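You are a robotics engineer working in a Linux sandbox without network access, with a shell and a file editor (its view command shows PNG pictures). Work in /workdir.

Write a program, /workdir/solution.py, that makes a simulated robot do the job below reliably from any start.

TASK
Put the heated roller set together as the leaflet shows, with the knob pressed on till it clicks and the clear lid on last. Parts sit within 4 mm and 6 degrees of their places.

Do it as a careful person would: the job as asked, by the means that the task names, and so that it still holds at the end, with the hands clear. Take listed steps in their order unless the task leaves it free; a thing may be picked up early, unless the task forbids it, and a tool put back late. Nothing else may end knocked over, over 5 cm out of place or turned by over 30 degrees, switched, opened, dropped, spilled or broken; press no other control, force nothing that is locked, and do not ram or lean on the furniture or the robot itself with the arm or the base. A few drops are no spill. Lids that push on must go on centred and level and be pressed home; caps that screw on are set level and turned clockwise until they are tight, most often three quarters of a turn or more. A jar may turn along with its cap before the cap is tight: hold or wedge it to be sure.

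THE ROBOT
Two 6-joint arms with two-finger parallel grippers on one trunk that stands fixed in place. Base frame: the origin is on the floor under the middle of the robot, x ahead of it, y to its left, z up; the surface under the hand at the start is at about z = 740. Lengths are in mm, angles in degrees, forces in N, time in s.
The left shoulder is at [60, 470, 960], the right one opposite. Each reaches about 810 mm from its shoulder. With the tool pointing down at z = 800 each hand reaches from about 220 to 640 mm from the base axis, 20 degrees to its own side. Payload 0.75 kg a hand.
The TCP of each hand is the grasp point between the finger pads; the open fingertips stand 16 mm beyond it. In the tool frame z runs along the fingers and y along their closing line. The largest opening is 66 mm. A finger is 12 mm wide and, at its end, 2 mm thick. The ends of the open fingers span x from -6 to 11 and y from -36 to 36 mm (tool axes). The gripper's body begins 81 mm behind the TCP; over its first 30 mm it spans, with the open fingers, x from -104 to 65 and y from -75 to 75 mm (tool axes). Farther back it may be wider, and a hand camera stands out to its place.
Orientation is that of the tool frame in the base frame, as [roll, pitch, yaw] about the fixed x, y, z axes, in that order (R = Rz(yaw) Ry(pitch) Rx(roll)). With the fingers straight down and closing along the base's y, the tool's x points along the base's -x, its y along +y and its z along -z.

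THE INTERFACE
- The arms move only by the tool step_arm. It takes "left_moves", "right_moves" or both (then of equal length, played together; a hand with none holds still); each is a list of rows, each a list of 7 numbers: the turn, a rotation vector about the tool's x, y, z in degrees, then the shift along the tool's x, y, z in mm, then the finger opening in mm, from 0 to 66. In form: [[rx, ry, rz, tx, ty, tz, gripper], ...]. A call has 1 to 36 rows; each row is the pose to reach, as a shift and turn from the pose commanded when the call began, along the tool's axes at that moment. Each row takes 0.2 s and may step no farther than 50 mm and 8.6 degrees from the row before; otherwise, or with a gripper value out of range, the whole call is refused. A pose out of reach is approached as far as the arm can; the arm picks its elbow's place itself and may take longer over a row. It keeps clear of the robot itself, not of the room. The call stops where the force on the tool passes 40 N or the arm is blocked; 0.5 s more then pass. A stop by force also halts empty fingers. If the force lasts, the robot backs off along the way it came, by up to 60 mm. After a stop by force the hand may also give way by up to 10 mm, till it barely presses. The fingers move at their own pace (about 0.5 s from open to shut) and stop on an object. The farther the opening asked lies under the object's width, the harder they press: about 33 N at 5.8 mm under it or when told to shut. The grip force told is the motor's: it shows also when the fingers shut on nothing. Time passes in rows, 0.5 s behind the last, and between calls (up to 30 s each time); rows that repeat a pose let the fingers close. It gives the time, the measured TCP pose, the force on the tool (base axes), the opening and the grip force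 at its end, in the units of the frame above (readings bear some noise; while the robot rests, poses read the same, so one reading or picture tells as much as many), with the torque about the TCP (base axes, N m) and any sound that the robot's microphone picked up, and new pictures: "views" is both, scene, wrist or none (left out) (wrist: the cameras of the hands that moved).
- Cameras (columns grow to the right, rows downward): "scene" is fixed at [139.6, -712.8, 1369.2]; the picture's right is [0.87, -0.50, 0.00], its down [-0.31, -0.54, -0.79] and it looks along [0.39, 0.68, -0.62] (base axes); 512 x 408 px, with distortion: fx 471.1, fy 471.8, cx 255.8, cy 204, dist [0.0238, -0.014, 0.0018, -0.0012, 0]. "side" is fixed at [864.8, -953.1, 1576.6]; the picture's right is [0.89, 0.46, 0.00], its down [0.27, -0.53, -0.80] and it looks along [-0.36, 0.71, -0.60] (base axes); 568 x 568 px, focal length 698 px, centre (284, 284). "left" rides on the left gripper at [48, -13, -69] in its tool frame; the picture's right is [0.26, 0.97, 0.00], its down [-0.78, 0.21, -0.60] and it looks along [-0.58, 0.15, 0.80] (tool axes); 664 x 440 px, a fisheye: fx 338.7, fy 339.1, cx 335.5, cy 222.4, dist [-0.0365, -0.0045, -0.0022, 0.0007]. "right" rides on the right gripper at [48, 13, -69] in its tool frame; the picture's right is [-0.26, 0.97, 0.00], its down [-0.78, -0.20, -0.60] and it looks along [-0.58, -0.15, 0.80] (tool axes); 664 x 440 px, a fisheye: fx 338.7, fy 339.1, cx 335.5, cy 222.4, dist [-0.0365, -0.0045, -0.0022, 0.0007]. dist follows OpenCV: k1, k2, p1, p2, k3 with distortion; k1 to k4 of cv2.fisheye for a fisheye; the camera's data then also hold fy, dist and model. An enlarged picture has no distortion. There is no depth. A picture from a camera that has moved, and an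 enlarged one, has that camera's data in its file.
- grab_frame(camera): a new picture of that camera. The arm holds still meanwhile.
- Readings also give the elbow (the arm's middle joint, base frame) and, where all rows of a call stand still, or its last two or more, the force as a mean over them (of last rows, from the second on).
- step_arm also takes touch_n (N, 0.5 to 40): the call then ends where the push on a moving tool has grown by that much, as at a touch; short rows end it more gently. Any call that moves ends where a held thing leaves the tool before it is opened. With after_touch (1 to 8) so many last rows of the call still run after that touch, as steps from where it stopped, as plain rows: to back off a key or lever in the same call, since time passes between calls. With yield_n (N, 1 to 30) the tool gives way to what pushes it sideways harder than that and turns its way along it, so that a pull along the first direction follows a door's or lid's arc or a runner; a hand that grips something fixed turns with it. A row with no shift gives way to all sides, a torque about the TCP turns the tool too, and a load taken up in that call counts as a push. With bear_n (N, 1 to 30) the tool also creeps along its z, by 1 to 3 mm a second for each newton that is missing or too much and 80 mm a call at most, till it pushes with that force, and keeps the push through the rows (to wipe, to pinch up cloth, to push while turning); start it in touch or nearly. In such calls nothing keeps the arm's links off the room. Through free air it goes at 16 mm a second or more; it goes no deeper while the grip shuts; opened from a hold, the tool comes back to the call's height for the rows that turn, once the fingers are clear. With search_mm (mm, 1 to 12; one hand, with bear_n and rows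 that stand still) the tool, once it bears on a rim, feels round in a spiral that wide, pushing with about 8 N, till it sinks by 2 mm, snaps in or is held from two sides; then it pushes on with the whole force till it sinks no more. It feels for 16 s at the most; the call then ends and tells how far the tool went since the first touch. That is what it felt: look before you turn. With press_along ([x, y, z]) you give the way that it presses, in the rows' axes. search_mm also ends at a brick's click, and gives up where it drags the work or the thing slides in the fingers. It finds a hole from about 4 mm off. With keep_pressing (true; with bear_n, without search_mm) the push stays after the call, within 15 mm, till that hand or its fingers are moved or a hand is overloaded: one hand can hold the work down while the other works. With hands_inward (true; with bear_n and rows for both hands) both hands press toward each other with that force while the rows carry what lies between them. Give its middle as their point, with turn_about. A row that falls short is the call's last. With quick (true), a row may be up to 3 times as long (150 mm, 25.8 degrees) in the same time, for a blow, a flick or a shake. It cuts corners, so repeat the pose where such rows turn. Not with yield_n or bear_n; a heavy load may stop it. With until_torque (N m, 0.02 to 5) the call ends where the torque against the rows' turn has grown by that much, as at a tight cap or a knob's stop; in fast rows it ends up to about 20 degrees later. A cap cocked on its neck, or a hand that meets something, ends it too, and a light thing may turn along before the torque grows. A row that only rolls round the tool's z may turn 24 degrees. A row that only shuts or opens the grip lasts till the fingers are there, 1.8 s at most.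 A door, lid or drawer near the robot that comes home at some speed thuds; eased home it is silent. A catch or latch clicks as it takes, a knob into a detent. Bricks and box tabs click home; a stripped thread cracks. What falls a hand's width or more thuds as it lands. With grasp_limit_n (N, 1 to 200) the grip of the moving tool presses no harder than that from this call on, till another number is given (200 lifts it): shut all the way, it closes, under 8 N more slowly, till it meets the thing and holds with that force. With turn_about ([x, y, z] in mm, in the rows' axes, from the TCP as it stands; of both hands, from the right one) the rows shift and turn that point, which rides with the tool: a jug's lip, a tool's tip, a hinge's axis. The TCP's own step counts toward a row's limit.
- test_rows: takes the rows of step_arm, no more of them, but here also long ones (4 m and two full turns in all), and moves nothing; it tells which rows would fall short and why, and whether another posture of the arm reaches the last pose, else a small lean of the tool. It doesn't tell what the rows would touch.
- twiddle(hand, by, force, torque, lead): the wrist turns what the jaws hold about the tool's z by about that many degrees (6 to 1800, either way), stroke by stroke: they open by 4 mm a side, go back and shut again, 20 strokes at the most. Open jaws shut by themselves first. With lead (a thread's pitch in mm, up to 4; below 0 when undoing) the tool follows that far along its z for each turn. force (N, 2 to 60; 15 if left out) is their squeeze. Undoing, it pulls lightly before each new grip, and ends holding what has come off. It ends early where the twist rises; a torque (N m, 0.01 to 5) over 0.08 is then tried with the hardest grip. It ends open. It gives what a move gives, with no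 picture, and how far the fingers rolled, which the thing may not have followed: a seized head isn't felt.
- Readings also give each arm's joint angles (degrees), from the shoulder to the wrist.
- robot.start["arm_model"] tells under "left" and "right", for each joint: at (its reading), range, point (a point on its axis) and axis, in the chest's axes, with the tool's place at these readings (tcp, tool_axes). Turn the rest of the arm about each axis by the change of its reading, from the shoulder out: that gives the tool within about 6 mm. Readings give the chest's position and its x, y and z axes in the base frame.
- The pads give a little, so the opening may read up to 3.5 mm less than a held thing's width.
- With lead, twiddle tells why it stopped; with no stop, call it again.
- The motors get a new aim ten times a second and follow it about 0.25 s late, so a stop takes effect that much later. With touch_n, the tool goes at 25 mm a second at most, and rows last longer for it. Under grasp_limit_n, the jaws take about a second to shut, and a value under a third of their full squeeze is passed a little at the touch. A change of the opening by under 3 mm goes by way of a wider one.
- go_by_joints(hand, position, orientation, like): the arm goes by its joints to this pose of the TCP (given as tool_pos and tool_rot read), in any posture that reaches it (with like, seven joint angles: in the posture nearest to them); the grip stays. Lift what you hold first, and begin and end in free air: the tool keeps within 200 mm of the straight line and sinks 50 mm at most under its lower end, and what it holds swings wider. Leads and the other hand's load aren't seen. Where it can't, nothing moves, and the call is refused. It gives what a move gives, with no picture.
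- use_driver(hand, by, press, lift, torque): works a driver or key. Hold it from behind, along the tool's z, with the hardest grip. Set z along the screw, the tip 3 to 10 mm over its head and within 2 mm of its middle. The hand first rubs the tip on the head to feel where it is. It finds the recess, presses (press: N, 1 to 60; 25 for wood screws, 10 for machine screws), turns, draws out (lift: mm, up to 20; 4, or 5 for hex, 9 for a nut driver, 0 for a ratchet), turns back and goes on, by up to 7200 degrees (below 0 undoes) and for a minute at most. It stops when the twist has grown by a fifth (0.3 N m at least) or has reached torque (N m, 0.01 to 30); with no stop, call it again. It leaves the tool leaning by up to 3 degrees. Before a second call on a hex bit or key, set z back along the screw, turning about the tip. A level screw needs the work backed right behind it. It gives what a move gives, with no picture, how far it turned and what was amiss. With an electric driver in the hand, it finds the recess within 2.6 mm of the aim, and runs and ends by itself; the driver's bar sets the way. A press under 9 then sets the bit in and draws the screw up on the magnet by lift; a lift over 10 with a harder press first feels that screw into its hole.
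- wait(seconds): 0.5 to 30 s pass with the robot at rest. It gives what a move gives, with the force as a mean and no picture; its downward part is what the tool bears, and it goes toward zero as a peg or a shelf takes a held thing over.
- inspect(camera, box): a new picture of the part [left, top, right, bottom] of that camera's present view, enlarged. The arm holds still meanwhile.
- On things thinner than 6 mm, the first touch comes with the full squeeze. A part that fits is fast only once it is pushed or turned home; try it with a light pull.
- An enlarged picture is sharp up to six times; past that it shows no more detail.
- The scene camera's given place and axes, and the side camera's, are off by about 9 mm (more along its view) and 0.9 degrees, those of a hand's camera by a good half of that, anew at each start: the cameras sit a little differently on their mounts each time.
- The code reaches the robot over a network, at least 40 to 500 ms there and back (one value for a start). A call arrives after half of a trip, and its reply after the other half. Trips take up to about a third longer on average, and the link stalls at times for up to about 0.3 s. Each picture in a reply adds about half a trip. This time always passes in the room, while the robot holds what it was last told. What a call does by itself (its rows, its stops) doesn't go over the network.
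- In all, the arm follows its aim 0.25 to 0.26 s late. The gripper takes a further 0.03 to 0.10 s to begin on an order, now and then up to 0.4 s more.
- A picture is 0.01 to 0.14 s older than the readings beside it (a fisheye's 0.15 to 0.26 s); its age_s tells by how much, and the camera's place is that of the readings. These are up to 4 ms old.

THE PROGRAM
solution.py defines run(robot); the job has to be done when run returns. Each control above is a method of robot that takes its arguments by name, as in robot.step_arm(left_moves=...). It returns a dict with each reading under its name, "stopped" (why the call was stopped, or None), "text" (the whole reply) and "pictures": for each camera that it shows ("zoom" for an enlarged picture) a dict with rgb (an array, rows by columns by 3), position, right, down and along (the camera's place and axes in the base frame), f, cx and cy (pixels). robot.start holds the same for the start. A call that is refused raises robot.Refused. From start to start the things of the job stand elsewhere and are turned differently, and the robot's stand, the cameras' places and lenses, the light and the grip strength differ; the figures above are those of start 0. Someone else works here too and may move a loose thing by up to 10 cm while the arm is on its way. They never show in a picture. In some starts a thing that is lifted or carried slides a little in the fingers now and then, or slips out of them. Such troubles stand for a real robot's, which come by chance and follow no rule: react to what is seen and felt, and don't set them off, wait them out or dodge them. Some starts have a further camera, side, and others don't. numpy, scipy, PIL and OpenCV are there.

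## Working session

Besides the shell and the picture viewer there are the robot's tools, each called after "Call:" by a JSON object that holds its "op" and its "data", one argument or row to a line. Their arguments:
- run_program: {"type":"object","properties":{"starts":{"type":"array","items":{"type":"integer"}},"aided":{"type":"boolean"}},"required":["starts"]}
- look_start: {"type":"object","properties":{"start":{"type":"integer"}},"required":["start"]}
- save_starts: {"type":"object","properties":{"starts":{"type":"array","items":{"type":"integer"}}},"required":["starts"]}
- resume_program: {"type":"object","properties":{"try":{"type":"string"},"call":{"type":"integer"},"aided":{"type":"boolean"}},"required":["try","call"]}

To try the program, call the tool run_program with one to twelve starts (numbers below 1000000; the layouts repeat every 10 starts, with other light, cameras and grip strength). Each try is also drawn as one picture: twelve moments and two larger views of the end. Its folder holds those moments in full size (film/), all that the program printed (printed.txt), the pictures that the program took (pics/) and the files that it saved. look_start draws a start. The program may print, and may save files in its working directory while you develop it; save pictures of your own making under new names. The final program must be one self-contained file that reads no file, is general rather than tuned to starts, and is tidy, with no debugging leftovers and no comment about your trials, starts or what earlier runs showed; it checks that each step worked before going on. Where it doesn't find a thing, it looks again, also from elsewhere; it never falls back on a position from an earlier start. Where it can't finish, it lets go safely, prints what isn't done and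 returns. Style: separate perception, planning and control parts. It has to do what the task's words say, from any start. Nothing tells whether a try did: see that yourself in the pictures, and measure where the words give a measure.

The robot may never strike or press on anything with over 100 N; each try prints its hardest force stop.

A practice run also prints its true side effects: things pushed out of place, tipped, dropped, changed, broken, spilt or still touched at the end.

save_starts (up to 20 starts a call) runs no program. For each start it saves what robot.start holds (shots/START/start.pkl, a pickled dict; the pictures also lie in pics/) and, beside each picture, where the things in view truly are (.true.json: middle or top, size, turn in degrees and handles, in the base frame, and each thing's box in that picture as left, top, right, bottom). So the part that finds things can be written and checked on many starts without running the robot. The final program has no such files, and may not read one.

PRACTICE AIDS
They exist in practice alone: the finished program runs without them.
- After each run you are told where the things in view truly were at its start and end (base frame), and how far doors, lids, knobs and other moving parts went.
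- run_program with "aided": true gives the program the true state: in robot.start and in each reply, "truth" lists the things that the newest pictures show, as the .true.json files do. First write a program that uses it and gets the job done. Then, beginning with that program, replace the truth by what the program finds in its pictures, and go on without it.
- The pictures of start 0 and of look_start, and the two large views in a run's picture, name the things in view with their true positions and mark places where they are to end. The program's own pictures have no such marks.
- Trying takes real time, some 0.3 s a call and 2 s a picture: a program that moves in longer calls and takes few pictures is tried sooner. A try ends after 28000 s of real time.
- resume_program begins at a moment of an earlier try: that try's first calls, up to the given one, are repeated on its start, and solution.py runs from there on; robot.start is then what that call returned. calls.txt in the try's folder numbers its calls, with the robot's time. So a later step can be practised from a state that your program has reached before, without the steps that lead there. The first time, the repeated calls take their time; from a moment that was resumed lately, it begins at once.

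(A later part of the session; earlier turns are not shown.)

Call:
{"op": "run_program", "data": {
  "starts": [44,45,46,47,48,49,50,51,52,53]
}}

```text
start 44: the program ran to its end; ended at 1607 s after 781 calls; force stops 0; side effects: none; picture: runs/026_start44/film.png
truly, at the start (base frame, mm): large hair roller middle [596.0, -376.0, 771.0], turned 73.0 degrees; large hair roller middle [620.0, -170.0, 779.0], turned -82.0 degrees; large hair roller middle [596.0, -282.0, 779.0], turned 13.0 degrees; large hair roller middle [383.0, -361.0, 771.0], turned -160.0 degrees; medium hair roller middle [314.0, -73.0, 771.0], turned -45.0 degrees; medium hair roller middle [564.0, -172.0, 779.0], turned 4.0 degrees; medium hair roller middle [488.0, -192.0, 779.0], turned -22.0 degrees; small hair roller middle [436.0, -209.0, 779.0], turned 60.0 degrees; small hair roller middle [443.0, -102.0, 779.0], turned -149.0 degrees; small hair roller middle [596.0, -92.0, 779.0], turned -139.0 degrees; clip rack middle [392.0, 37.0, 761.0], turned -1.0 degrees; claw clip middle [352.0, 255.0, 767.0], turned -14.0 degrees; claw clip middle [305.0, 71.0, 749.0], turned -77.0 degrees; claw clip middle [312.0, -115.0, 749.0], turned -104.0 degrees; claw clip middle [307.0, 177.0, 749.0], turned 114.0 degrees; clear heater lid middle [571.0, 406.0, 799.0], turned 170.0 degrees
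truly, at the end (base frame, mm): large hair roller middle [620.0, 155.0, 824.0], turned 100.0 degrees; large hair roller middle [621.0, 98.0, 824.0], turned -21.0 degrees; large hair roller middle [620.0, -19.0, 824.0], turned 118.0 degrees; large hair roller middle [621.0, 39.0, 824.0], turned -85.0 degrees; medium hair roller middle [568.0, 52.0, 824.0], turned 29.0 degrees; medium hair roller middle [568.0, 158.0, 824.0], turned 31.0 degrees; medium hair roller middle [568.0, 105.0, 824.0], turned 23.0 degrees; small hair roller middle [516.0, 105.0, 824.0], turned 29.0 degrees; small hair roller middle [517.0, 53.0, 824.0], turned -120.0 degrees; small hair roller middle [518.0, 158.0, 824.0], turned -65.0 degrees; clip rack middle [545.0, -13.0, 806.0], turned -90.0 degrees; claw clip middle [580.0, -12.0, 818.0], turned -90.0 degrees; claw clip middle [513.0, -12.0, 818.0], turned 90.0 degrees; claw clip middle [556.0, -13.0, 818.0], turned 90.0 degrees; claw clip middle [535.0, -13.0, 818.0], turned -90.0 degrees; clear heater lid middle [569.0, 69.0, 836.0], turned -90.0 degrees
setbacks 3 jams 1 [781 p221] The set is put together. [781 p221] real 1690 s

start 45: the program ran to its end; ended at 2102 s after 1018 calls; force stops 0; side effects: none; picture: runs/026_start45/film.png
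truly, at the start (base frame, mm): large hair roller middle [699.0, -237.0, 779.0], turned -14.0 degrees; large hair roller middle [352.0, -172.0, 771.0], turned 122.0 degrees; large hair roller middle [522.0, -439.0, 771.0], turned 4.0 degrees; large hair roller middle [417.0, -91.0, 779.0], turned -52.0 degrees; medium hair roller middle [403.0, -399.0, 771.0], turned 134.0 degrees; medium hair roller middle [667.0, -161.0, 779.0], turned 52.0 degrees; medium hair roller middle [561.0, -253.0, 779.0], turned 142.0 degrees; small hair roller middle [539.0, -157.0, 779.0], turned 131.0 degrees; small hair roller middle [479.0, -369.0, 779.0], turned -59.0 degrees; small hair roller middle [424.0, 110.0, 779.0], turned 123.0 degrees; clip rack middle [387.0, 172.0, 761.0], turned -96.0 degrees; claw clip middle [443.0, 343.0, 767.0], turned 93.0 degrees; claw clip middle [356.0, 280.0, 749.0], turned -107.0 degrees; claw clip middle [354.0, 395.0, 749.0], turned -90.0 degrees; claw clip middle [392.0, -34.0, 767.0], turned -108.0 degrees; clear heater lid middle [627.0, 309.0, 800.0], turned 100.0 degrees
truly, at the end (base frame, mm): large hair roller middle [669.0, 105.0, 824.0], turned 106.0 degrees; large hair roller middle [670.0, 47.0, 824.0], turned 171.0 degrees; large hair roller middle [669.0, -69.0, 824.0], turned -62.0 degrees; large hair roller middle [669.0, -11.0, 824.0], turned -107.0 degrees; medium hair roller middle [617.0, 2.0, 824.0], turned 75.0 degrees; medium hair roller middle [618.0, 108.0, 824.0], turned 156.0 degrees; medium hair roller middle [617.0, 54.0, 824.0], turned -142.0 degrees; small hair roller middle [567.0, 108.0, 824.0], turned 162.0 degrees; small hair roller middle [567.0, 54.0, 824.0], turned -28.0 degrees; small hair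 roller middle [567.0, 2.0, 824.0], turned -147.0 degrees; clip rack middle [595.0, -63.0, 806.0], turned 90.0 degrees; claw clip middle [607.0, -62.0, 818.0], turned -90.0 degrees; claw clip middle [563.0, -62.0, 818.0], turned 90.0 degrees; claw clip middle [585.0, -62.0, 818.0], turned 90.0 degrees; claw clip middle [628.0, -63.0, 818.0], turned -89.0 degrees; clear heater lid middle [613.0, 18.0, 840.0], turned 90.0 degrees
setbacks 5 jams 1 1] Not in place: 1 x lid. Last trouble: the lid at [614  25 839] doesn't sit in its place. [1018 p291] real 2356 s

start 46: the program ran to its end; ended at 1151 s after 580 calls; force stops 0; side effects: none; picture: runs/026_start46/film.png
truly, at the start (base frame, mm): large hair roller middle [596.0, -99.0, 779.0], turned 159.0 degrees; large hair roller middle [466.0, -189.0, 779.0], turned 179.0 degrees; large hair roller middle [550.0, -351.0, 771.0], turned -153.0 degrees; large hair roller middle [634.0, -373.0, 758.0], turned 4.0 degrees; medium hair roller middle [483.0, -261.0, 779.0], turned 106.0 degrees; medium hair roller middle [501.0, -423.0, 771.0], turned -129.0 degrees; medium hair roller middle [639.0, -154.0, 779.0], turned 22.0 degrees; small hair roller middle [580.0, -214.0, 779.0], turned -84.0 degrees; small hair roller middle [391.0, -146.0, 779.0], turned 32.0 degrees; small hair roller middle [384.0, -67.0, 779.0], turned -165.0 degrees; clip rack middle [338.0, 11.0, 761.0], turned -124.0 degrees; claw clip middle [378.0, 174.0, 767.0], turned -14.0 degrees; claw clip middle [386.0, 257.0, 767.0], turned 22.0 degrees; claw clip middle [341.0, 96.0, 767.0], turned -145.0 degrees; claw clip middle [318.0, 156.0, 759.0], turned -1.0 degrees; clear heater lid middle [536.0, 386.0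, 800.0], turned -75.0 degrees
truly, at the end (base frame, mm): large hair roller middle [620.0, 97.0, 824.0], turned -95.0 degrees; large hair roller middle [621.0, 39.0, 824.0], turned -180.0 degrees; large hair roller middle [620.0, -19.0, 824.0], turned -47.0 degrees; large hair roller middle [620.0, 155.0, 824.0], turned 53.0 degrees; medium hair roller middle [568.0, 106.0, 824.0], turned 151.0 degrees; medium hair roller middle [568.0, 52.0, 824.0], turned -144.0 degrees; medium hair roller middle [567.0, 158.0, 824.0], turned 112.0 degrees; small hair roller middle [517.0, 158.0, 824.0], turned -68.0 degrees; small hair roller middle [517.0, 105.0, 824.0], turned 78.0 degrees; small hair roller middle [517.0, 52.0, 824.0], turned -150.0 degrees; clip rack middle [546.0, -11.0, 806.0], turned 90.0 degrees; claw clip middle [514.0, -11.0, 818.0], turned -90.0 degrees; claw clip middle [536.0, -11.0, 818.0], turned 90.0 degrees; claw clip middle [559.0, -11.0, 818.0], turned 91.0 degrees; claw clip middle [579.0, -11.0, 818.0], turned -89.0 degrees; clear heater lid middle [569.0, 69.0, 836.0], turned 90.0 degrees
setbacks 0 jams 0 [580 p143] The set is put together. [580 p143] real 1281 s

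start 47: the program ran to its end; ended at 1140 s after 585 calls; force stops 0; side effects: none; picture: runs/026_start47/film.png
truly, at the start (base frame, mm): large hair roller middle [557.0, -194.0, 779.0], turned 77.0 degrees; large hair roller middle [484.0, -176.0, 779.0], turned -34.0 degrees; large hair roller middle [435.0, -265.0, 779.0], turned -62.0 degrees; large hair roller middle [723.0, -153.0, 758.0], turned -82.0 degrees; medium hair roller middle [309.0, -118.0, 771.0], turned 172.0 degrees; medium hair roller middle [314.0, -346.0, 755.0], turned 133.0 degrees; medium hair roller middle [537.0, -306.0, 779.0], turned 135.0 degrees; small hair roller middle [570.0, -410.0, 771.0], turned 80.0 degrees; small hair roller middle [359.0, -111.0, 779.0], turned -166.0 degrees; small hair roller middle [627.0, -256.0, 779.0], turned 19.0 degrees; clip rack middle [383.0, -17.0, 761.0], turned 0.0 degrees; claw clip middle [390.0, 338.0, 767.0], turned -7.0 degrees; claw clip middle [303.0, -23.0, 759.0], turned 74.0 degrees; claw clip middle [477.0, -112.0, 767.0], turned 93.0 degrees; claw clip middle [542.0, -101.0, 767.0], turned -27.0 degrees; clear heater lid middle [548.0, 362.0, 800.0], turned -83.0 degrees
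truly, at the end (base frame, mm): large hair roller middle [620.0, 97.0, 824.0], turned 108.0 degrees; large hair roller middle [620.0, -19.0, 824.0], turned 70.0 degrees; large hair roller middle [620.0, 40.0, 824.0], turned -2.0 degrees; large hair roller middle [619.0, 155.0, 824.0], turned 165.0 degrees; medium hair roller middle [567.0, 52.0, 824.0], turned -143.0 degrees; medium hair roller middle [567.0, 158.0, 824.0], turned -100.0 degrees; medium hair roller middle [567.0, 105.0, 824.0], turned -136.0 degrees; small hair roller middle [516.0, 106.0, 824.0], turned 51.0 degrees; small hair roller middle [517.0, 52.0, 824.0], turned -167.0 degrees; small hair roller middle [517.0, 158.0, 824.0], turned -176.0 degrees; clip rack middle [545.0, -12.0, 806.0], turned -90.0 degrees; claw clip middle [512.0, -13.0, 818.0], turned -91.0 degrees; claw clip middle [557.0, -12.0, 818.0], turned -90.0 degrees; claw clip middle [578.0, -12.0, 818.0], turned 91.0 degrees; claw clip middle [535.0, -12.0, 818.0], turned -90.0 degrees; clear heater lid middle [570.0, 69.0, 836.0], turned -90.0 degrees
setbacks 0 jams 0 [585 p142] The set is put together. [585 p142] real 1264 s

start 48: the program ran to its end; ended at 1122 s after 577 calls; force stops 0; side effects: none; picture: runs/026_start48/film.png
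truly, at the start (base frame, mm): large hair roller middle [651.0, -162.0, 779.0], turned 70.0 degrees; large hair roller middle [410.0, -305.0, 779.0], turned 86.0 degrees; large hair roller middle [525.0, -99.0, 779.0], turned -67.0 degrees; large hair roller middle [422.0, -370.0, 771.0], turned -123.0 degrees; medium hair roller middle [452.0, -119.0, 779.0], turned -28.0 degrees; medium hair roller middle [469.0, -216.0, 779.0], turned 106.0 degrees; medium hair roller middle [564.0, -346.0, 771.0], turned 154.0 degrees; small hair roller middle [312.0, 74.0, 771.0], turned -79.0 degrees; small hair roller middle [573.0, -270.0, 779.0], turned -177.0 degrees; small hair roller middle [313.0, -209.0, 771.0], turned 135.0 degrees; clip rack middle [368.0, -52.0, 761.0], turned -109.0 degrees; claw clip middle [342.0, 434.0, 767.0], turned 15.0 degrees; claw clip middle [372.0, 52.0, 767.0], turned 5.0 degrees; claw clip middle [345.0, 286.0, 767.0], turned -70.0 degrees; claw clip middle [577.0, 228.0, 767.0], turned 178.0 degrees; clear heater lid middle [545.0, 338.0, 800.0], turned 0.0 degrees
truly, at the end (base frame, mm): large hair roller middle [621.0, 155.0, 824.0], turned 155.0 degrees; large hair roller middle [619.0, -19.0, 824.0], turned -124.0 degrees; large hair roller middle [620.0, 39.0, 824.0], turned -67.0 degrees; large hair roller middle [621.0, 97.0, 824.0], turned -100.0 degrees; medium hair roller middle [566.0, 52.0, 824.0], turned -4.0 degrees; medium hair roller middle [568.0, 158.0, 824.0], turned 180.0 degrees; medium hair roller middle [568.0, 105.0, 824.0], turned -115.0 degrees; small hair roller middle [518.0, 52.0, 824.0], turned 56.0 degrees; small hair roller middle [518.0, 157.0, 824.0], turned -117.0 degrees; small hair roller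 middle [518.0, 104.0, 824.0], turned -139.0 degrees; clip rack middle [546.0, -12.0, 806.0], turned -90.0 degrees; claw clip middle [534.0, -12.0, 818.0], turned 90.0 degrees; claw clip middle [579.0, -11.0, 818.0], turned -90.0 degrees; claw clip middle [556.0, -12.0, 818.0], turned -91.0 degrees; claw clip middle [512.0, -12.0, 818.0], turned -90.0 degrees; clear heater lid middle [569.0, 69.0, 836.0], turned -90.0 degrees
setbacks 0 jams 0 [577 p140] The set is put together. [577 p140] real 1244 s

start 49: the program ran to its end; ended at 1154 s after 514 calls; force stops 0; side effects: none; picture: runs/026_start49/film.png
truly, at the start (base frame, mm): large hair roller middle [430.0, -126.0, 779.0], turned -117.0 degrees; large hair roller middle [314.0, -259.0, 771.0], turned -6.0 degrees; large hair roller middle [587.0, -280.0, 779.0], turned 13.0 degrees; large hair roller middle [585.0, -221.0, 779.0], turned 13.0 degrees; medium hair roller middle [435.0, -352.0, 771.0], turned 146.0 degrees; medium hair roller middle [407.0, -51.0, 779.0], turned 96.0 degrees; medium hair roller middle [328.0, -358.0, 771.0], turned -67.0 degrees; small hair roller middle [323.0, -3.0, 771.0], turned -176.0 degrees; small hair roller middle [500.0, -296.0, 779.0], turned 151.0 degrees; small hair roller middle [514.0, -112.0, 779.0], turned -6.0 degrees; clip rack middle [372.0, 63.0, 761.0], turned -110.0 degrees; claw clip middle [421.0, 242.0, 767.0], turned -146.0 degrees; claw clip middle [379.0, 360.0, 767.0], turned -172.0 degrees; claw clip middle [321.0, 391.0, 759.0], turned 100.0 degrees; claw clip middle [320.0, 221.0, 759.0], turned 171.0 degrees; clear heater lid middle [565.0, 356.0, 800.0], turned -99.0 degrees
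truly, at the end (base frame, mm): large hair roller middle [620.0, 39.0, 824.0], turned -116.0 degrees; large hair roller middle [620.0, 98.0, 824.0], turned 54.0 degrees; large hair roller middle [621.0, 156.0, 824.0], turned -173.0 degrees; large hair roller middle [619.0, -20.0, 824.0], turned 99.0 degrees; medium hair roller middle [568.0, 105.0, 824.0], turned -173.0 degrees; medium hair roller middle [567.0, 52.0, 824.0], turned 141.0 degrees; medium hair roller middle [566.0, 158.0, 824.0], turned -39.0 degrees; small hair roller middle [517.0, 51.0, 824.0], turned -83.0 degrees; small hair roller middle [518.0, 158.0, 824.0], turned 167.0 degrees; small hair roller middle [518.0, 105.0, 824.0], turned 38.0 degrees; clip rack middle [545.0, -11.0, 806.0], turned -90.0 degrees; claw clip middle [512.0, -12.0, 818.0], turned -90.0 degrees; claw clip middle [556.0, -12.0, 818.0], turned -90.0 degrees; claw clip middle [535.0, -11.0, 818.0], turned -90.0 degrees; claw clip middle [577.0, -12.0, 818.0], turned 90.0 degrees; clear heater lid middle [570.0, 69.0, 836.0], turned -90.0 degrees
setbacks 0 jams 0 [514 p130] The set is put together. [514 p130] real 1275 s

start 50: the program ran to its end; ended at 1193 s after 575 calls; force stops 0; side effects: none; picture: runs/026_start50/film.png
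truly, at the start (base frame, mm): large hair roller middle [561.0, -350.0, 771.0], turned -102.0 degrees; large hair roller middle [729.0, -190.0, 758.0], turned -101.0 degrees; large hair roller middle [455.0, -190.0, 779.0], turned -10.0 degrees; large hair roller middle [443.0, -368.0, 771.0], turned 4.0 degrees; medium hair roller middle [641.0, -239.0, 779.0], turned -177.0 degrees; medium hair roller middle [321.0, 186.0, 771.0], turned 23.0 degrees; medium hair roller middle [563.0, -238.0, 779.0], turned 49.0 degrees; small hair roller middle [321.0, -216.0, 771.0], turned -49.0 degrees; small hair roller middle [371.0, -369.0, 752.0], turned 10.0 degrees; small hair roller middle [601.0, -166.0, 779.0], turned -5.0 degrees; clip rack middle [407.0, -106.0, 761.0], turned -96.0 degrees; claw clip middle [371.0, 124.0, 767.0], turned 3.0 degrees; claw clip middle [327.0, 53.0, 759.0], turned -104.0 degrees; claw clip middle [578.0, 267.0, 767.0], turned 130.0 degrees; claw clip middle [408.0, 36.0, 767.0], turned -126.0 degrees; clear heater lid middle [546.0, 384.0, 800.0], turned -179.0 degrees
truly, at the end (base frame, mm): large hair roller middle [619.0, 40.0, 824.0], turned 168.0 degrees; large hair roller middle [620.0, 156.0, 824.0], turned -68.0 degrees; large hair roller middle [620.0, -19.0, 824.0], turned -41.0 degrees; large hair roller middle [620.0, 98.0, 824.0], turned -101.0 degrees; medium hair roller middle [568.0, 105.0, 824.0], turned -87.0 degrees; medium hair roller middle [568.0, 52.0, 824.0], turned -113.0 degrees; medium hair roller middle [567.0, 159.0, 824.0], turned 124.0 degrees; small hair roller middle [518.0, 105.0, 824.0], turned 41.0 degrees; small hair roller middle [517.0, 159.0, 824.0], turned -163.0 degrees; small hair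 roller middle [517.0, 52.0, 824.0], turned 55.0 degrees; clip rack middle [546.0, -11.0, 806.0], turned -90.0 degrees; claw clip middle [578.0, -11.0, 818.0], turned -90.0 degrees; claw clip middle [557.0, -10.0, 818.0], turned -90.0 degrees; claw clip middle [513.0, -11.0, 818.0], turned 90.0 degrees; claw clip middle [534.0, -10.0, 818.0], turned 90.0 degrees; clear heater lid middle [570.0, 69.0, 836.0], turned -90.0 degrees
setbacks 0 jams 0 [575 p143] The set is put together. [575 p143] real 1284 s

start 51: the program ran to its end; ended at 1194 s after 562 calls; force stops 0; side effects: none; picture: runs/026_start51/film.png
truly, at the start (base frame, mm): large hair roller middle [726.0, -199.0, 758.0], turned -92.0 degrees; large hair roller middle [366.0, -304.0, 779.0], turned -31.0 degrees; large hair roller middle [600.0, -100.0, 779.0], turned 134.0 degrees; large hair roller middle [399.0, -125.0, 779.0], turned -85.0 degrees; medium hair roller middle [426.0, -352.0, 771.0], turned -17.0 degrees; medium hair roller middle [613.0, -371.0, 771.0], turned 151.0 degrees; medium hair roller middle [584.0, -296.0, 779.0], turned 22.0 degrees; small hair roller middle [306.0, -101.0, 752.0], turned -87.0 degrees; small hair roller middle [368.0, -366.0, 771.0], turned 24.0 degrees; small hair roller middle [444.0, -249.0, 779.0], turned 7.0 degrees; clip rack middle [397.0, 36.0, 761.0], turned 165.0 degrees; claw clip middle [374.0, 137.0, 767.0], turned -107.0 degrees; claw clip middle [307.0, -18.0, 749.0], turned 91.0 degrees; claw clip middle [310.0, 127.0, 759.0], turned 67.0 degrees; claw clip middle [321.0, 296.0, 759.0], turned -11.0 degrees; clear heater lid middle [550.0, 375.0, 800.0], turned -64.0 degrees
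truly, at the end (base frame, mm): large hair roller middle [620.0, 156.0, 824.0], turned -70.0 degrees; large hair roller middle [620.0, 39.0, 824.0], turned 44.0 degrees; large hair roller middle [620.0, 98.0, 824.0], turned -91.0 degrees; large hair roller middle [619.0, -19.0, 824.0], turned -115.0 degrees; medium hair roller middle [568.0, 52.0, 824.0], turned -78.0 degrees; medium hair roller middle [568.0, 158.0, 824.0], turned 166.0 degrees; medium hair roller middle [567.0, 105.0, 824.0], turned 82.0 degrees; small hair roller middle [517.0, 105.0, 824.0], turned 125.0 degrees; small hair roller middle [517.0, 158.0, 824.0], turned 38.0 degrees; small hair roller middle [518.0, 52.0, 824.0], turned -37.0 degrees; clip rack middle [544.0, -12.0, 806.0], turned 89.0 degrees; claw clip middle [534.0, -10.0, 818.0], turned -90.0 degrees; claw clip middle [555.0, -12.0, 818.0], turned -91.0 degrees; claw clip middle [512.0, -10.0, 818.0], turned -90.0 degrees; claw clip middle [577.0, -12.0, 818.0], turned 89.0 degrees; clear heater lid middle [569.0, 69.0, 836.0], turned -90.0 degrees
setbacks 0 jams 4 [562 p143] The set is put together. [562 p143] real 1351 s

start 52: the program ran to its end; ended at 1145 s after 505 calls; force stops 0; side effects: none; picture: runs/026_start52/film.png
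truly, at the start (base frame, mm): large hair roller middle [328.0, -348.0, 771.0], turned -53.0 degrees; large hair roller middle [315.0, -124.0, 771.0], turned 48.0 degrees; large hair roller middle [397.0, -127.0, 779.0], turned -47.0 degrees; large hair roller middle [518.0, -157.0, 779.0], turned 168.0 degrees; medium hair roller middle [561.0, -386.0, 771.0], turned 136.0 degrees; medium hair roller middle [639.0, -198.0, 779.0], turned -106.0 degrees; medium hair roller middle [500.0, -234.0, 779.0], turned 34.0 degrees; small hair roller middle [389.0, -352.0, 771.0], turned -138.0 degrees; small hair roller middle [507.0, -101.0, 779.0], turned -144.0 degrees; small hair roller middle [605.0, -270.0, 779.0], turned 73.0 degrees; clip rack middle [344.0, 157.0, 761.0], turned -102.0 degrees; claw clip middle [303.0, 377.0, 759.0], turned 80.0 degrees; claw clip middle [353.0, 14.0, 767.0], turned 134.0 degrees; claw clip middle [311.0, -64.0, 759.0], turned 60.0 degrees; claw clip middle [321.0, 67.0, 759.0], turned 3.0 degrees; clear heater lid middle [567.0, 429.0, 800.0], turned -105.0 degrees
truly, at the end (base frame, mm): large hair roller middle [621.0, 97.0, 824.0], turned -9.0 degrees; large hair roller middle [619.0, -19.0, 824.0], turned -11.0 degrees; large hair roller middle [620.0, 39.0, 824.0], turned 11.0 degrees; large hair roller middle [621.0, 156.0, 824.0], turned -132.0 degrees; medium hair roller middle [567.0, 52.0, 824.0], turned 76.0 degrees; medium hair roller middle [567.0, 158.0, 824.0], turned -76.0 degrees; medium hair roller middle [567.0, 105.0, 824.0], turned 64.0 degrees; small hair roller middle [517.0, 52.0, 824.0], turned 165.0 degrees; small hair roller middle [516.0, 105.0, 824.0], turned -114.0 degrees; small hair roller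 middle [517.0, 158.0, 824.0], turned 133.0 degrees; clip rack middle [545.0, -11.0, 806.0], turned -90.0 degrees; claw clip middle [513.0, -11.0, 818.0], turned -91.0 degrees; claw clip middle [535.0, -10.0, 818.0], turned -90.0 degrees; claw clip middle [578.0, -11.0, 818.0], turned -89.0 degrees; claw clip middle [556.0, -12.0, 818.0], turned -89.0 degrees; clear heater lid middle [569.0, 69.0, 836.0], turned 90.0 degrees
setbacks 0 jams 0 [505 p127] The set is put together. [505 p127] real 1215 s

start 53: the program ran to its end; ended at 1127 s after 550 calls; force stops 0; side effects: none; picture: runs/026_start53/film.png
truly, at the start (base frame, mm): large hair roller middle [393.0, 101.0, 779.0], turned 172.0 degrees; large hair roller middle [533.0, -378.0, 758.0], turned -9.0 degrees; large hair roller middle [517.0, -262.0, 779.0], turned -57.0 degrees; large hair roller middle [316.0, -263.0, 771.0], turned 28.0 degrees; medium hair roller middle [613.0, -317.0, 779.0], turned 94.0 degrees; medium hair roller middle [322.0, 71.0, 771.0], turned 79.0 degrees; medium hair roller middle [418.0, -420.0, 771.0], turned 77.0 degrees; small hair roller middle [425.0, -264.0, 779.0], turned 26.0 degrees; small hair roller middle [386.0, -152.0, 779.0], turned 72.0 degrees; small hair roller middle [594.0, -227.0, 779.0], turned 74.0 degrees; clip rack middle [383.0, -17.0, 761.0], turned 0.0 degrees; claw clip middle [312.0, 425.0, 759.0], turned -149.0 degrees; claw clip middle [374.0, 422.0, 767.0], turned 81.0 degrees; claw clip middle [314.0, -92.0, 759.0], turned -146.0 degrees; claw clip middle [321.0, 123.0, 759.0], turned -100.0 degrees; clear heater lid middle [545.0, 338.0, 800.0], turned 0.0 degrees
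truly, at the end (base frame, mm): large hair roller middle [620.0, 40.0, 824.0], turned -83.0 degrees; large hair roller middle [620.0, -19.0, 824.0], turned -139.0 degrees; large hair roller middle [621.0, 97.0, 824.0], turned -12.0 degrees; large hair roller middle [621.0, 155.0, 824.0], turned 57.0 degrees; medium hair roller middle [567.0, 158.0, 824.0], turned -46.0 degrees; medium hair roller middle [568.0, 52.0, 824.0], turned -146.0 degrees; medium hair roller middle [566.0, 105.0, 824.0], turned 78.0 degrees; small hair roller middle [517.0, 53.0, 824.0], turned -19.0 degrees; small hair roller middle [517.0, 106.0, 824.0], turned 106.0 degrees; small hair roller middle [517.0, 159.0, 824.0], turned -122.0 degrees; clip rack middle [545.0, -13.0, 806.0], turned -90.0 degrees; claw clip middle [513.0, -14.0, 818.0], turned 90.0 degrees; claw clip middle [558.0, -13.0, 818.0], turned 90.0 degrees; claw clip middle [579.0, -13.0, 818.0], turned 91.0 degrees; claw clip middle [535.0, -13.0, 818.0], turned 89.0 degrees; clear heater lid middle [570.0, 69.0, 836.0], turned -90.0 degrees
setbacks 0 jams 1 [550 p128] The set is put together. [550 p128] real 1242 s
```

```bash
cd /workdir && n=$(grep -n "plan 16" runs/026_start45/log.txt | head -1 | cut -d: -f1); tail -n +$n runs/026_start45/log.txt | cut -c1-130; echo; grep -B7 -A2 "SETBACK" runs/026_start44/log.txt | cut -c1-150
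```

```text
[669 p169] plan 16 lid at [624 318 799] 12.6 via
[671 p170] pick lid at [624 318 799] left lean 22 [ 0.  -2.3 -0.5  0.3 -0.5 -0. ] 0.86
[674 p170]   width 13.8 [ 0.5  0.3 -0.7 -0.   0.1 -0. ]
[676 p171]   hold [-0.4  0.6 -0.  -0.2 -0.1  0.2] 0.80 w 13.8
[678 p172]   hold [ 0.3 -0.1  0.   0.3  0.1 -0.1] 0.84 w 13.8
[680 p172]   over [-1.1  0.2 -1.2 -0.1  0.2 -0.2] 115.0
[681 p172]   at 0 [-0.2 -0.8  0.6 -0.2  0.1  0. ]
[683 p172] plan 16 lid at [456 313 800] 9.5 direct
[686 p173] pick lid at [456 313 800] left lean 69 [-2.2 -2.4 -1.  -0.1 -0.2 -0.1] 0.84
[693 p173]   width 13.8 [-0.   0.3  0.4 -0.5 -0.6 -0.2]
[695 p174]   hold [ 0.7  0.1  1.  -0.1 -0.3 -0.1] 0.85 w 13.8
[699 p175]   hold [-0.3 -0.3 -0.4  0.2 -0.2  0.1] 0.89 w 13.8
[699 p175]   heater not seen
[705 p175]   over [-0.1  0.8 -2.4  0.2  0.  -0.1] 37.0
[706 p175]   at 63 [-0.3  1.3 59.   0.3  0.1  0. ]
[707 p175]   at 0 [-2.2 -0.6 -1.4  0.1  0.6 -0.1]
[710 p176]   heater not seen
[710 p176]   left [7.1 2.1 3.4] 0.87
[716 p179]   left again [6.5 4.1 2.9] 0.78
[716 p179] SETBACK: 16 Setback("the lid at [614  25 840] doesn't sit in its place")
[754 p197] stock lid at [614  25 840] t3 0.81 [16]
[754 p197] plan 16 lid at [614  25 840] 11.5 direct
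[760 p200] examined lid at [614  25 840] [-0.2  0.5 -0.6  0.1 -0.2 -0.1] t3 0.69
[760 p200] plan 16 lid at [614  26 839] 11.5 direct
[763 p201] pick lid at [614  26 839] left lean 69 [-0.8 -1.1 -0.2 -0.3 -0.1  0.1] 0.88
[769 p201]   width 13.8 [-0.  -0.4  0.2 -0.3 -0.5 -0. ]
[771 p202]   hold [ 0.8 -0.1  0.7  0.2  0.1  0.1] 0.69 w 13.8
[773 p203]   hold [ 0.  -0.3 -0.1  0.2  0.   0.3] 0.87 w 13.8
[773 p203]   heater not seen
[779 p203]   over [-0.2  0.8 -4.4  0.2 -0.2 -0.1] 37.0
[780 p203]   at 63 [-2.6  1.7 54.8  0.5  0.4 -0.3]
[781 p203]   at 0 [-2.6 -1.5 -0.9 -0.3  0.6 -0.1]
[784 p204]   heater not seen
[784 p204]   left [6.9 2.6 3.4] 0.92
[790 p207]   left again [5.6 3.8 2.7] 0.77
[790 p207] SETBACK: 16 Setback("the lid at [615  26 839] doesn't sit in its place")
[829 p225] stock lid at [614  26 840] t3 0.80 [16]
[829 p225] plan 16 lid at [614  26 840] 12.1 direct
[835 p228] examined lid at [614  26 840] [-0.2  1.   1.  -0.4 -0.3  0.1] t3 0.71
[835 p228] plan 16 lid at [614  27 841] 11.4 direct
[838 p229] pick lid at [614  27 841] left lean 69 [-0.9 -1.6 -2.   0.2 -0.1  0. ] 0.89
[847 p229]   width 13.8 [-0.1 -0.7  3.1 -0.2 -0.7 -0.3]
[849 p230]   hold [ 1.9 -0.6  1.   0.6  0.   0.5] 0.76 w 13.8
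[851 p231]   hold [-0.1 -0.  -0.2  0.   0.   0.1] 0.87 w 13.8
[851 p231]   heater not seen
[857 p231]   over [-1.8  0.8 -6.   0.2  0.5 -0.2] 35.0
[858 p231]   at 63 [-3.   1.9 50.4  0.6  0.8 -0.2]
[859 p231]   at 0 [-3.4 -1.1 -1.2  0.   0.7 -0.1]
[862 p232]   heater not seen
[862 p232]   left [7.8 2.1 3.3] 0.91
[868 p235]   left again [6.8 4.2 2.9] 0.79
[868 p235] SETBACK: 16 Setback("the lid at [613  25 840] doesn't sit in its place")
[905 p253] stock lid at [613  26 840] t3 0.82 [16]
[905 p253] plan 16 lid at [613  26 840] 12.0 direct
[911 p256] examined lid at [613  26 840] [ 0.4  1.   0.1 -0.3  0.2 -0.1] t3 0.70
[911 p256] plan 16 lid at [614  27 840] 12.1 direct
[914 p257] pick lid at [614  27 840] left lean 69 [-1.2 -0.9 -0.6 -0.1 -0.5  0.2] 0.90
[921 p257]   width 13.8 [-0.5 -0.3 -1.4 -0.3 -0.1  0.1]
[923 p258]   hold [ 0.9  0.2  1.1  0.4 -0.1  0. ] 0.71 w 13.8
[925 p259]   hold [ 0.1 -0.  -0.2  0.1 -0.1  0.1] 0.89 w 13.8
[925 p259]   heater not seen
[931 p259]   over [ 0.3 -0.5  4.2 -0.2 -0.4 -0.2] 33.0
[932 p259]   at 63 [-1.1  1.2 56.1  0.4  0.4  0. ]
[933 p259]   at 0 [-3.1 -3.1 -1.3 -0.6  0.5 -0.1]
[936 p260]   heater not seen
[936 p260]   left [6.8 2.4 3.3] 0.89
[942 p263]   left again [6.1 4.2 2.9] 0.77
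[942 p263] SETBACK: 16 Setback("the lid at [614  25 840] doesn't sit in its place")
[980 p281] stock lid at [614  26 840] t3 0.80 [16]
[980 p281] plan 16 lid at [614  26 840] 12.0 direct
[986 p284] examined lid at [614  26 840] [-0.3  0.5 -0.6 -0.  -0.2 -0.1] t3 0.71
[986 p284] plan 16 lid at [614  27 840] 11.5 direct
[989 p285] pick lid at [614  27 840] left lean 69 [-0.9 -1.2 -0.7 -0.2 -0.   0.1] 0.88
[996 p285]   width 13.8 [-1.2  0.5 -1.9 -0.4  0.4  0.3]
[998 p286]   hold [ 0.8  1.1  0.5  0.6  0.  -0.1] 0.71 w 13.8
[1000 p287]   hold [ 0.1  0.1 -0.1  0.1 -0.   0.1] 0.89 w 13.8
[1000 p287]   heater not seen
[1006 p287]   over [-0.5  1.6 -4.2  0.5  0.1  0. ] 37.0
[1007 p287]   at 63 [-3.4  1.8 52.9  0.6  0.7 -0.2]
[1008 p287]   at 0 [-3.2 -1.3 -1.3 -0.3  0.5 -0. ]
[1011 p288]   heater not seen
[1011 p288]   left [7.4 2.2 3.3] 0.92
[1017 p291]   left again [6.4 3.9 2.9] 0.77
[1017 p291] SETBACK: 16 Setback("the lid at [614  25 839] doesn't sit in its place")
[1018 p291] Not in place: 1 x lid. Last trouble: the lid at [614  25 839] doesn't sit in its place.
[1018 p291] real 2356 s

[131 p44]   heater [ 0.9  0.9  0.   0.   0.  -0.1]
[131 p44]   left [0.6 0.2 0. ] 0.96
[131 p44] plan 1 large roller at [ 595 -374  771] 3.3 via
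[134 p45] pick large roller at [ 595 -374  771] right lean 1 [ 0.1 -0.6  0.5 -0.2 -0.4  0. ] 0.94
[138 p45]   width 37.0 [ 0.2 -0.2 -0.2 -0.1  0.2  0. ]
[140 p46]   hold [-0.1  0.1  0.4  0.3 -0.4 -0. ] 0.89 w 37.0
[141 p46] TEXT stopped in row 10 (right hand): the held thing left the tool; the commanded pose is now the measured one
[141 p46] SETBACK: 1 Stopped('stopped in row 10 (right hand): the held thing left the tool; the commanded pose is now the measured one')
[180 p64] stock lid at [570 407 799] t3 0.78; large roller at [ 519 -360  757] t90 0.84; large roller at [ 619 -168  778] t0 0.83; medium roller at [3
[180 p64] plan 1 large roller at [ 619 -168  778] 3.4 via
--
[603 p156]   all 13 [1.8 0.7 1.1] 0.77
[603 p156]   all 14 [0.8 0.1 2.4] 0.73
[603 p156]   all 12 [1.5 0.2 0.7] 0.62
[603 p156] plan 16 lid at [570 407 799] 3.6 via
[606 p157] pick lid at [570 407 799] left lean 3 [ 0.7  0.3 -1.4  0.3  0.1  0.2] 0.86
[610 p157]   width 13.7 [-0.1  0.3  0.3  0.1  0.3  0.1]
[612 p157] TEXT stopped in row 1 (left hand): the held thing left the tool; the commanded pose is now the measured one
[612 p157] SETBACK: 16 Stopped('stopped in row 1 (left hand): the held thing left the tool; the commanded pose is now the measured one')
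[653 p175] stock lid at [566 408 798] t3 0.85 [16]
[659 p178]   all 3 [1.3 0.3 2.1] 0.75
--
[676 p181]   at 0 [-0.1  0.5  0.6  0.2  0.1 -0.2]
[678 p181] plan 16 lid at [408 359 799] 0.6 direct
[681 p182] pick lid at [408 359 799] left lean 51 [-3.8  5.7 -0.3 -1.9 -2.3 -0.1] 0.78
[681 p182] plan 16 lid at [404 365 799] 0.6 direct
[683 p183] pick lid at [404 365 799] left lean 49 [-0.1  0.4 -0.3 -0.   0.1  0. ] 0.82
[687 p183]   width 13.7 [-0.1  1.   0.2  0.2  0.2  0. ]
[689 p183] TEXT stopped in row 1 (left hand): the held thing left the tool; the commanded pose is now the measured one
[689 p183] SETBACK: 16 Stopped('stopped in row 1 (left hand): the held thing left the tool; the commanded pose is now the measured one')
[728 p201] stock lid at [402 367 798] t3 0.89 [16]
[734 p204]   all 3 [0.5 0.5 2.2] 0.73
```

```bash
cd /workdir && for d in runs/0{1,2}*_start{5,15,25,35}; do [ -f $d/log.txt ] && n=$(grep -n "plan 16" $d/log.txt | tail -1 | cut -d: -f1) && [ -n "$n" ] && echo $d && tail -n +$n $d/log.txt | grep -v "hold\|width\|real\|together"| cut -c1-110 | head -12; done; cd dev; OMP_NUM_THREADS=1 python3 tr.py 26 45 174 175 177 178
```

```text
runs/020_start25
[609 p139] plan 16 lid at [455 313 799] 9.4 direct
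[612 p140] pick lid at [455 313 799] left lean 69 [-2.5 -2.1 -0.6 -0.1 -0.3 -0.2] 0.84
[623 p142]   heater not seen
[626 p142]   over [ 0.4  0.2  0.7  0.3 -0.2  0.1] 34.0
[627 p142]   at 63 [ 0.4  0.8 56.9  0.6  0.1 -0. ]
[628 p142]   at 0 [-1.1 -0.1 -0.8  0.2  0.2 -0.2]
[631 p143]   heater not seen
[631 p143]   left [0.7 0.2 0.3] 0.84
runs/020_start35
[621 p141] plan 16 lid at [456 313 799] 9.4 direct
[624 p142] pick lid at [456 313 799] left lean 69 [-0.2 -1.6 -0.9 -0.3  0.2 -0. ] 0.83
[634 p144]   heater not seen
[640 p144]   over [ 0.8 -0.5  6.  -0.2 -0.7 -0.4] 36.0
[641 p144]   at 63 [ 1.   1.3 59.4  0.3 -0.1  0.1]
[642 p144]   at 0 [-1.8 -0.4 -0.9  0.1  0.1 -0.1]
[645 p145]   heater not seen
[645 p145]   left [0.6 0.7 0.2] 0.83
```

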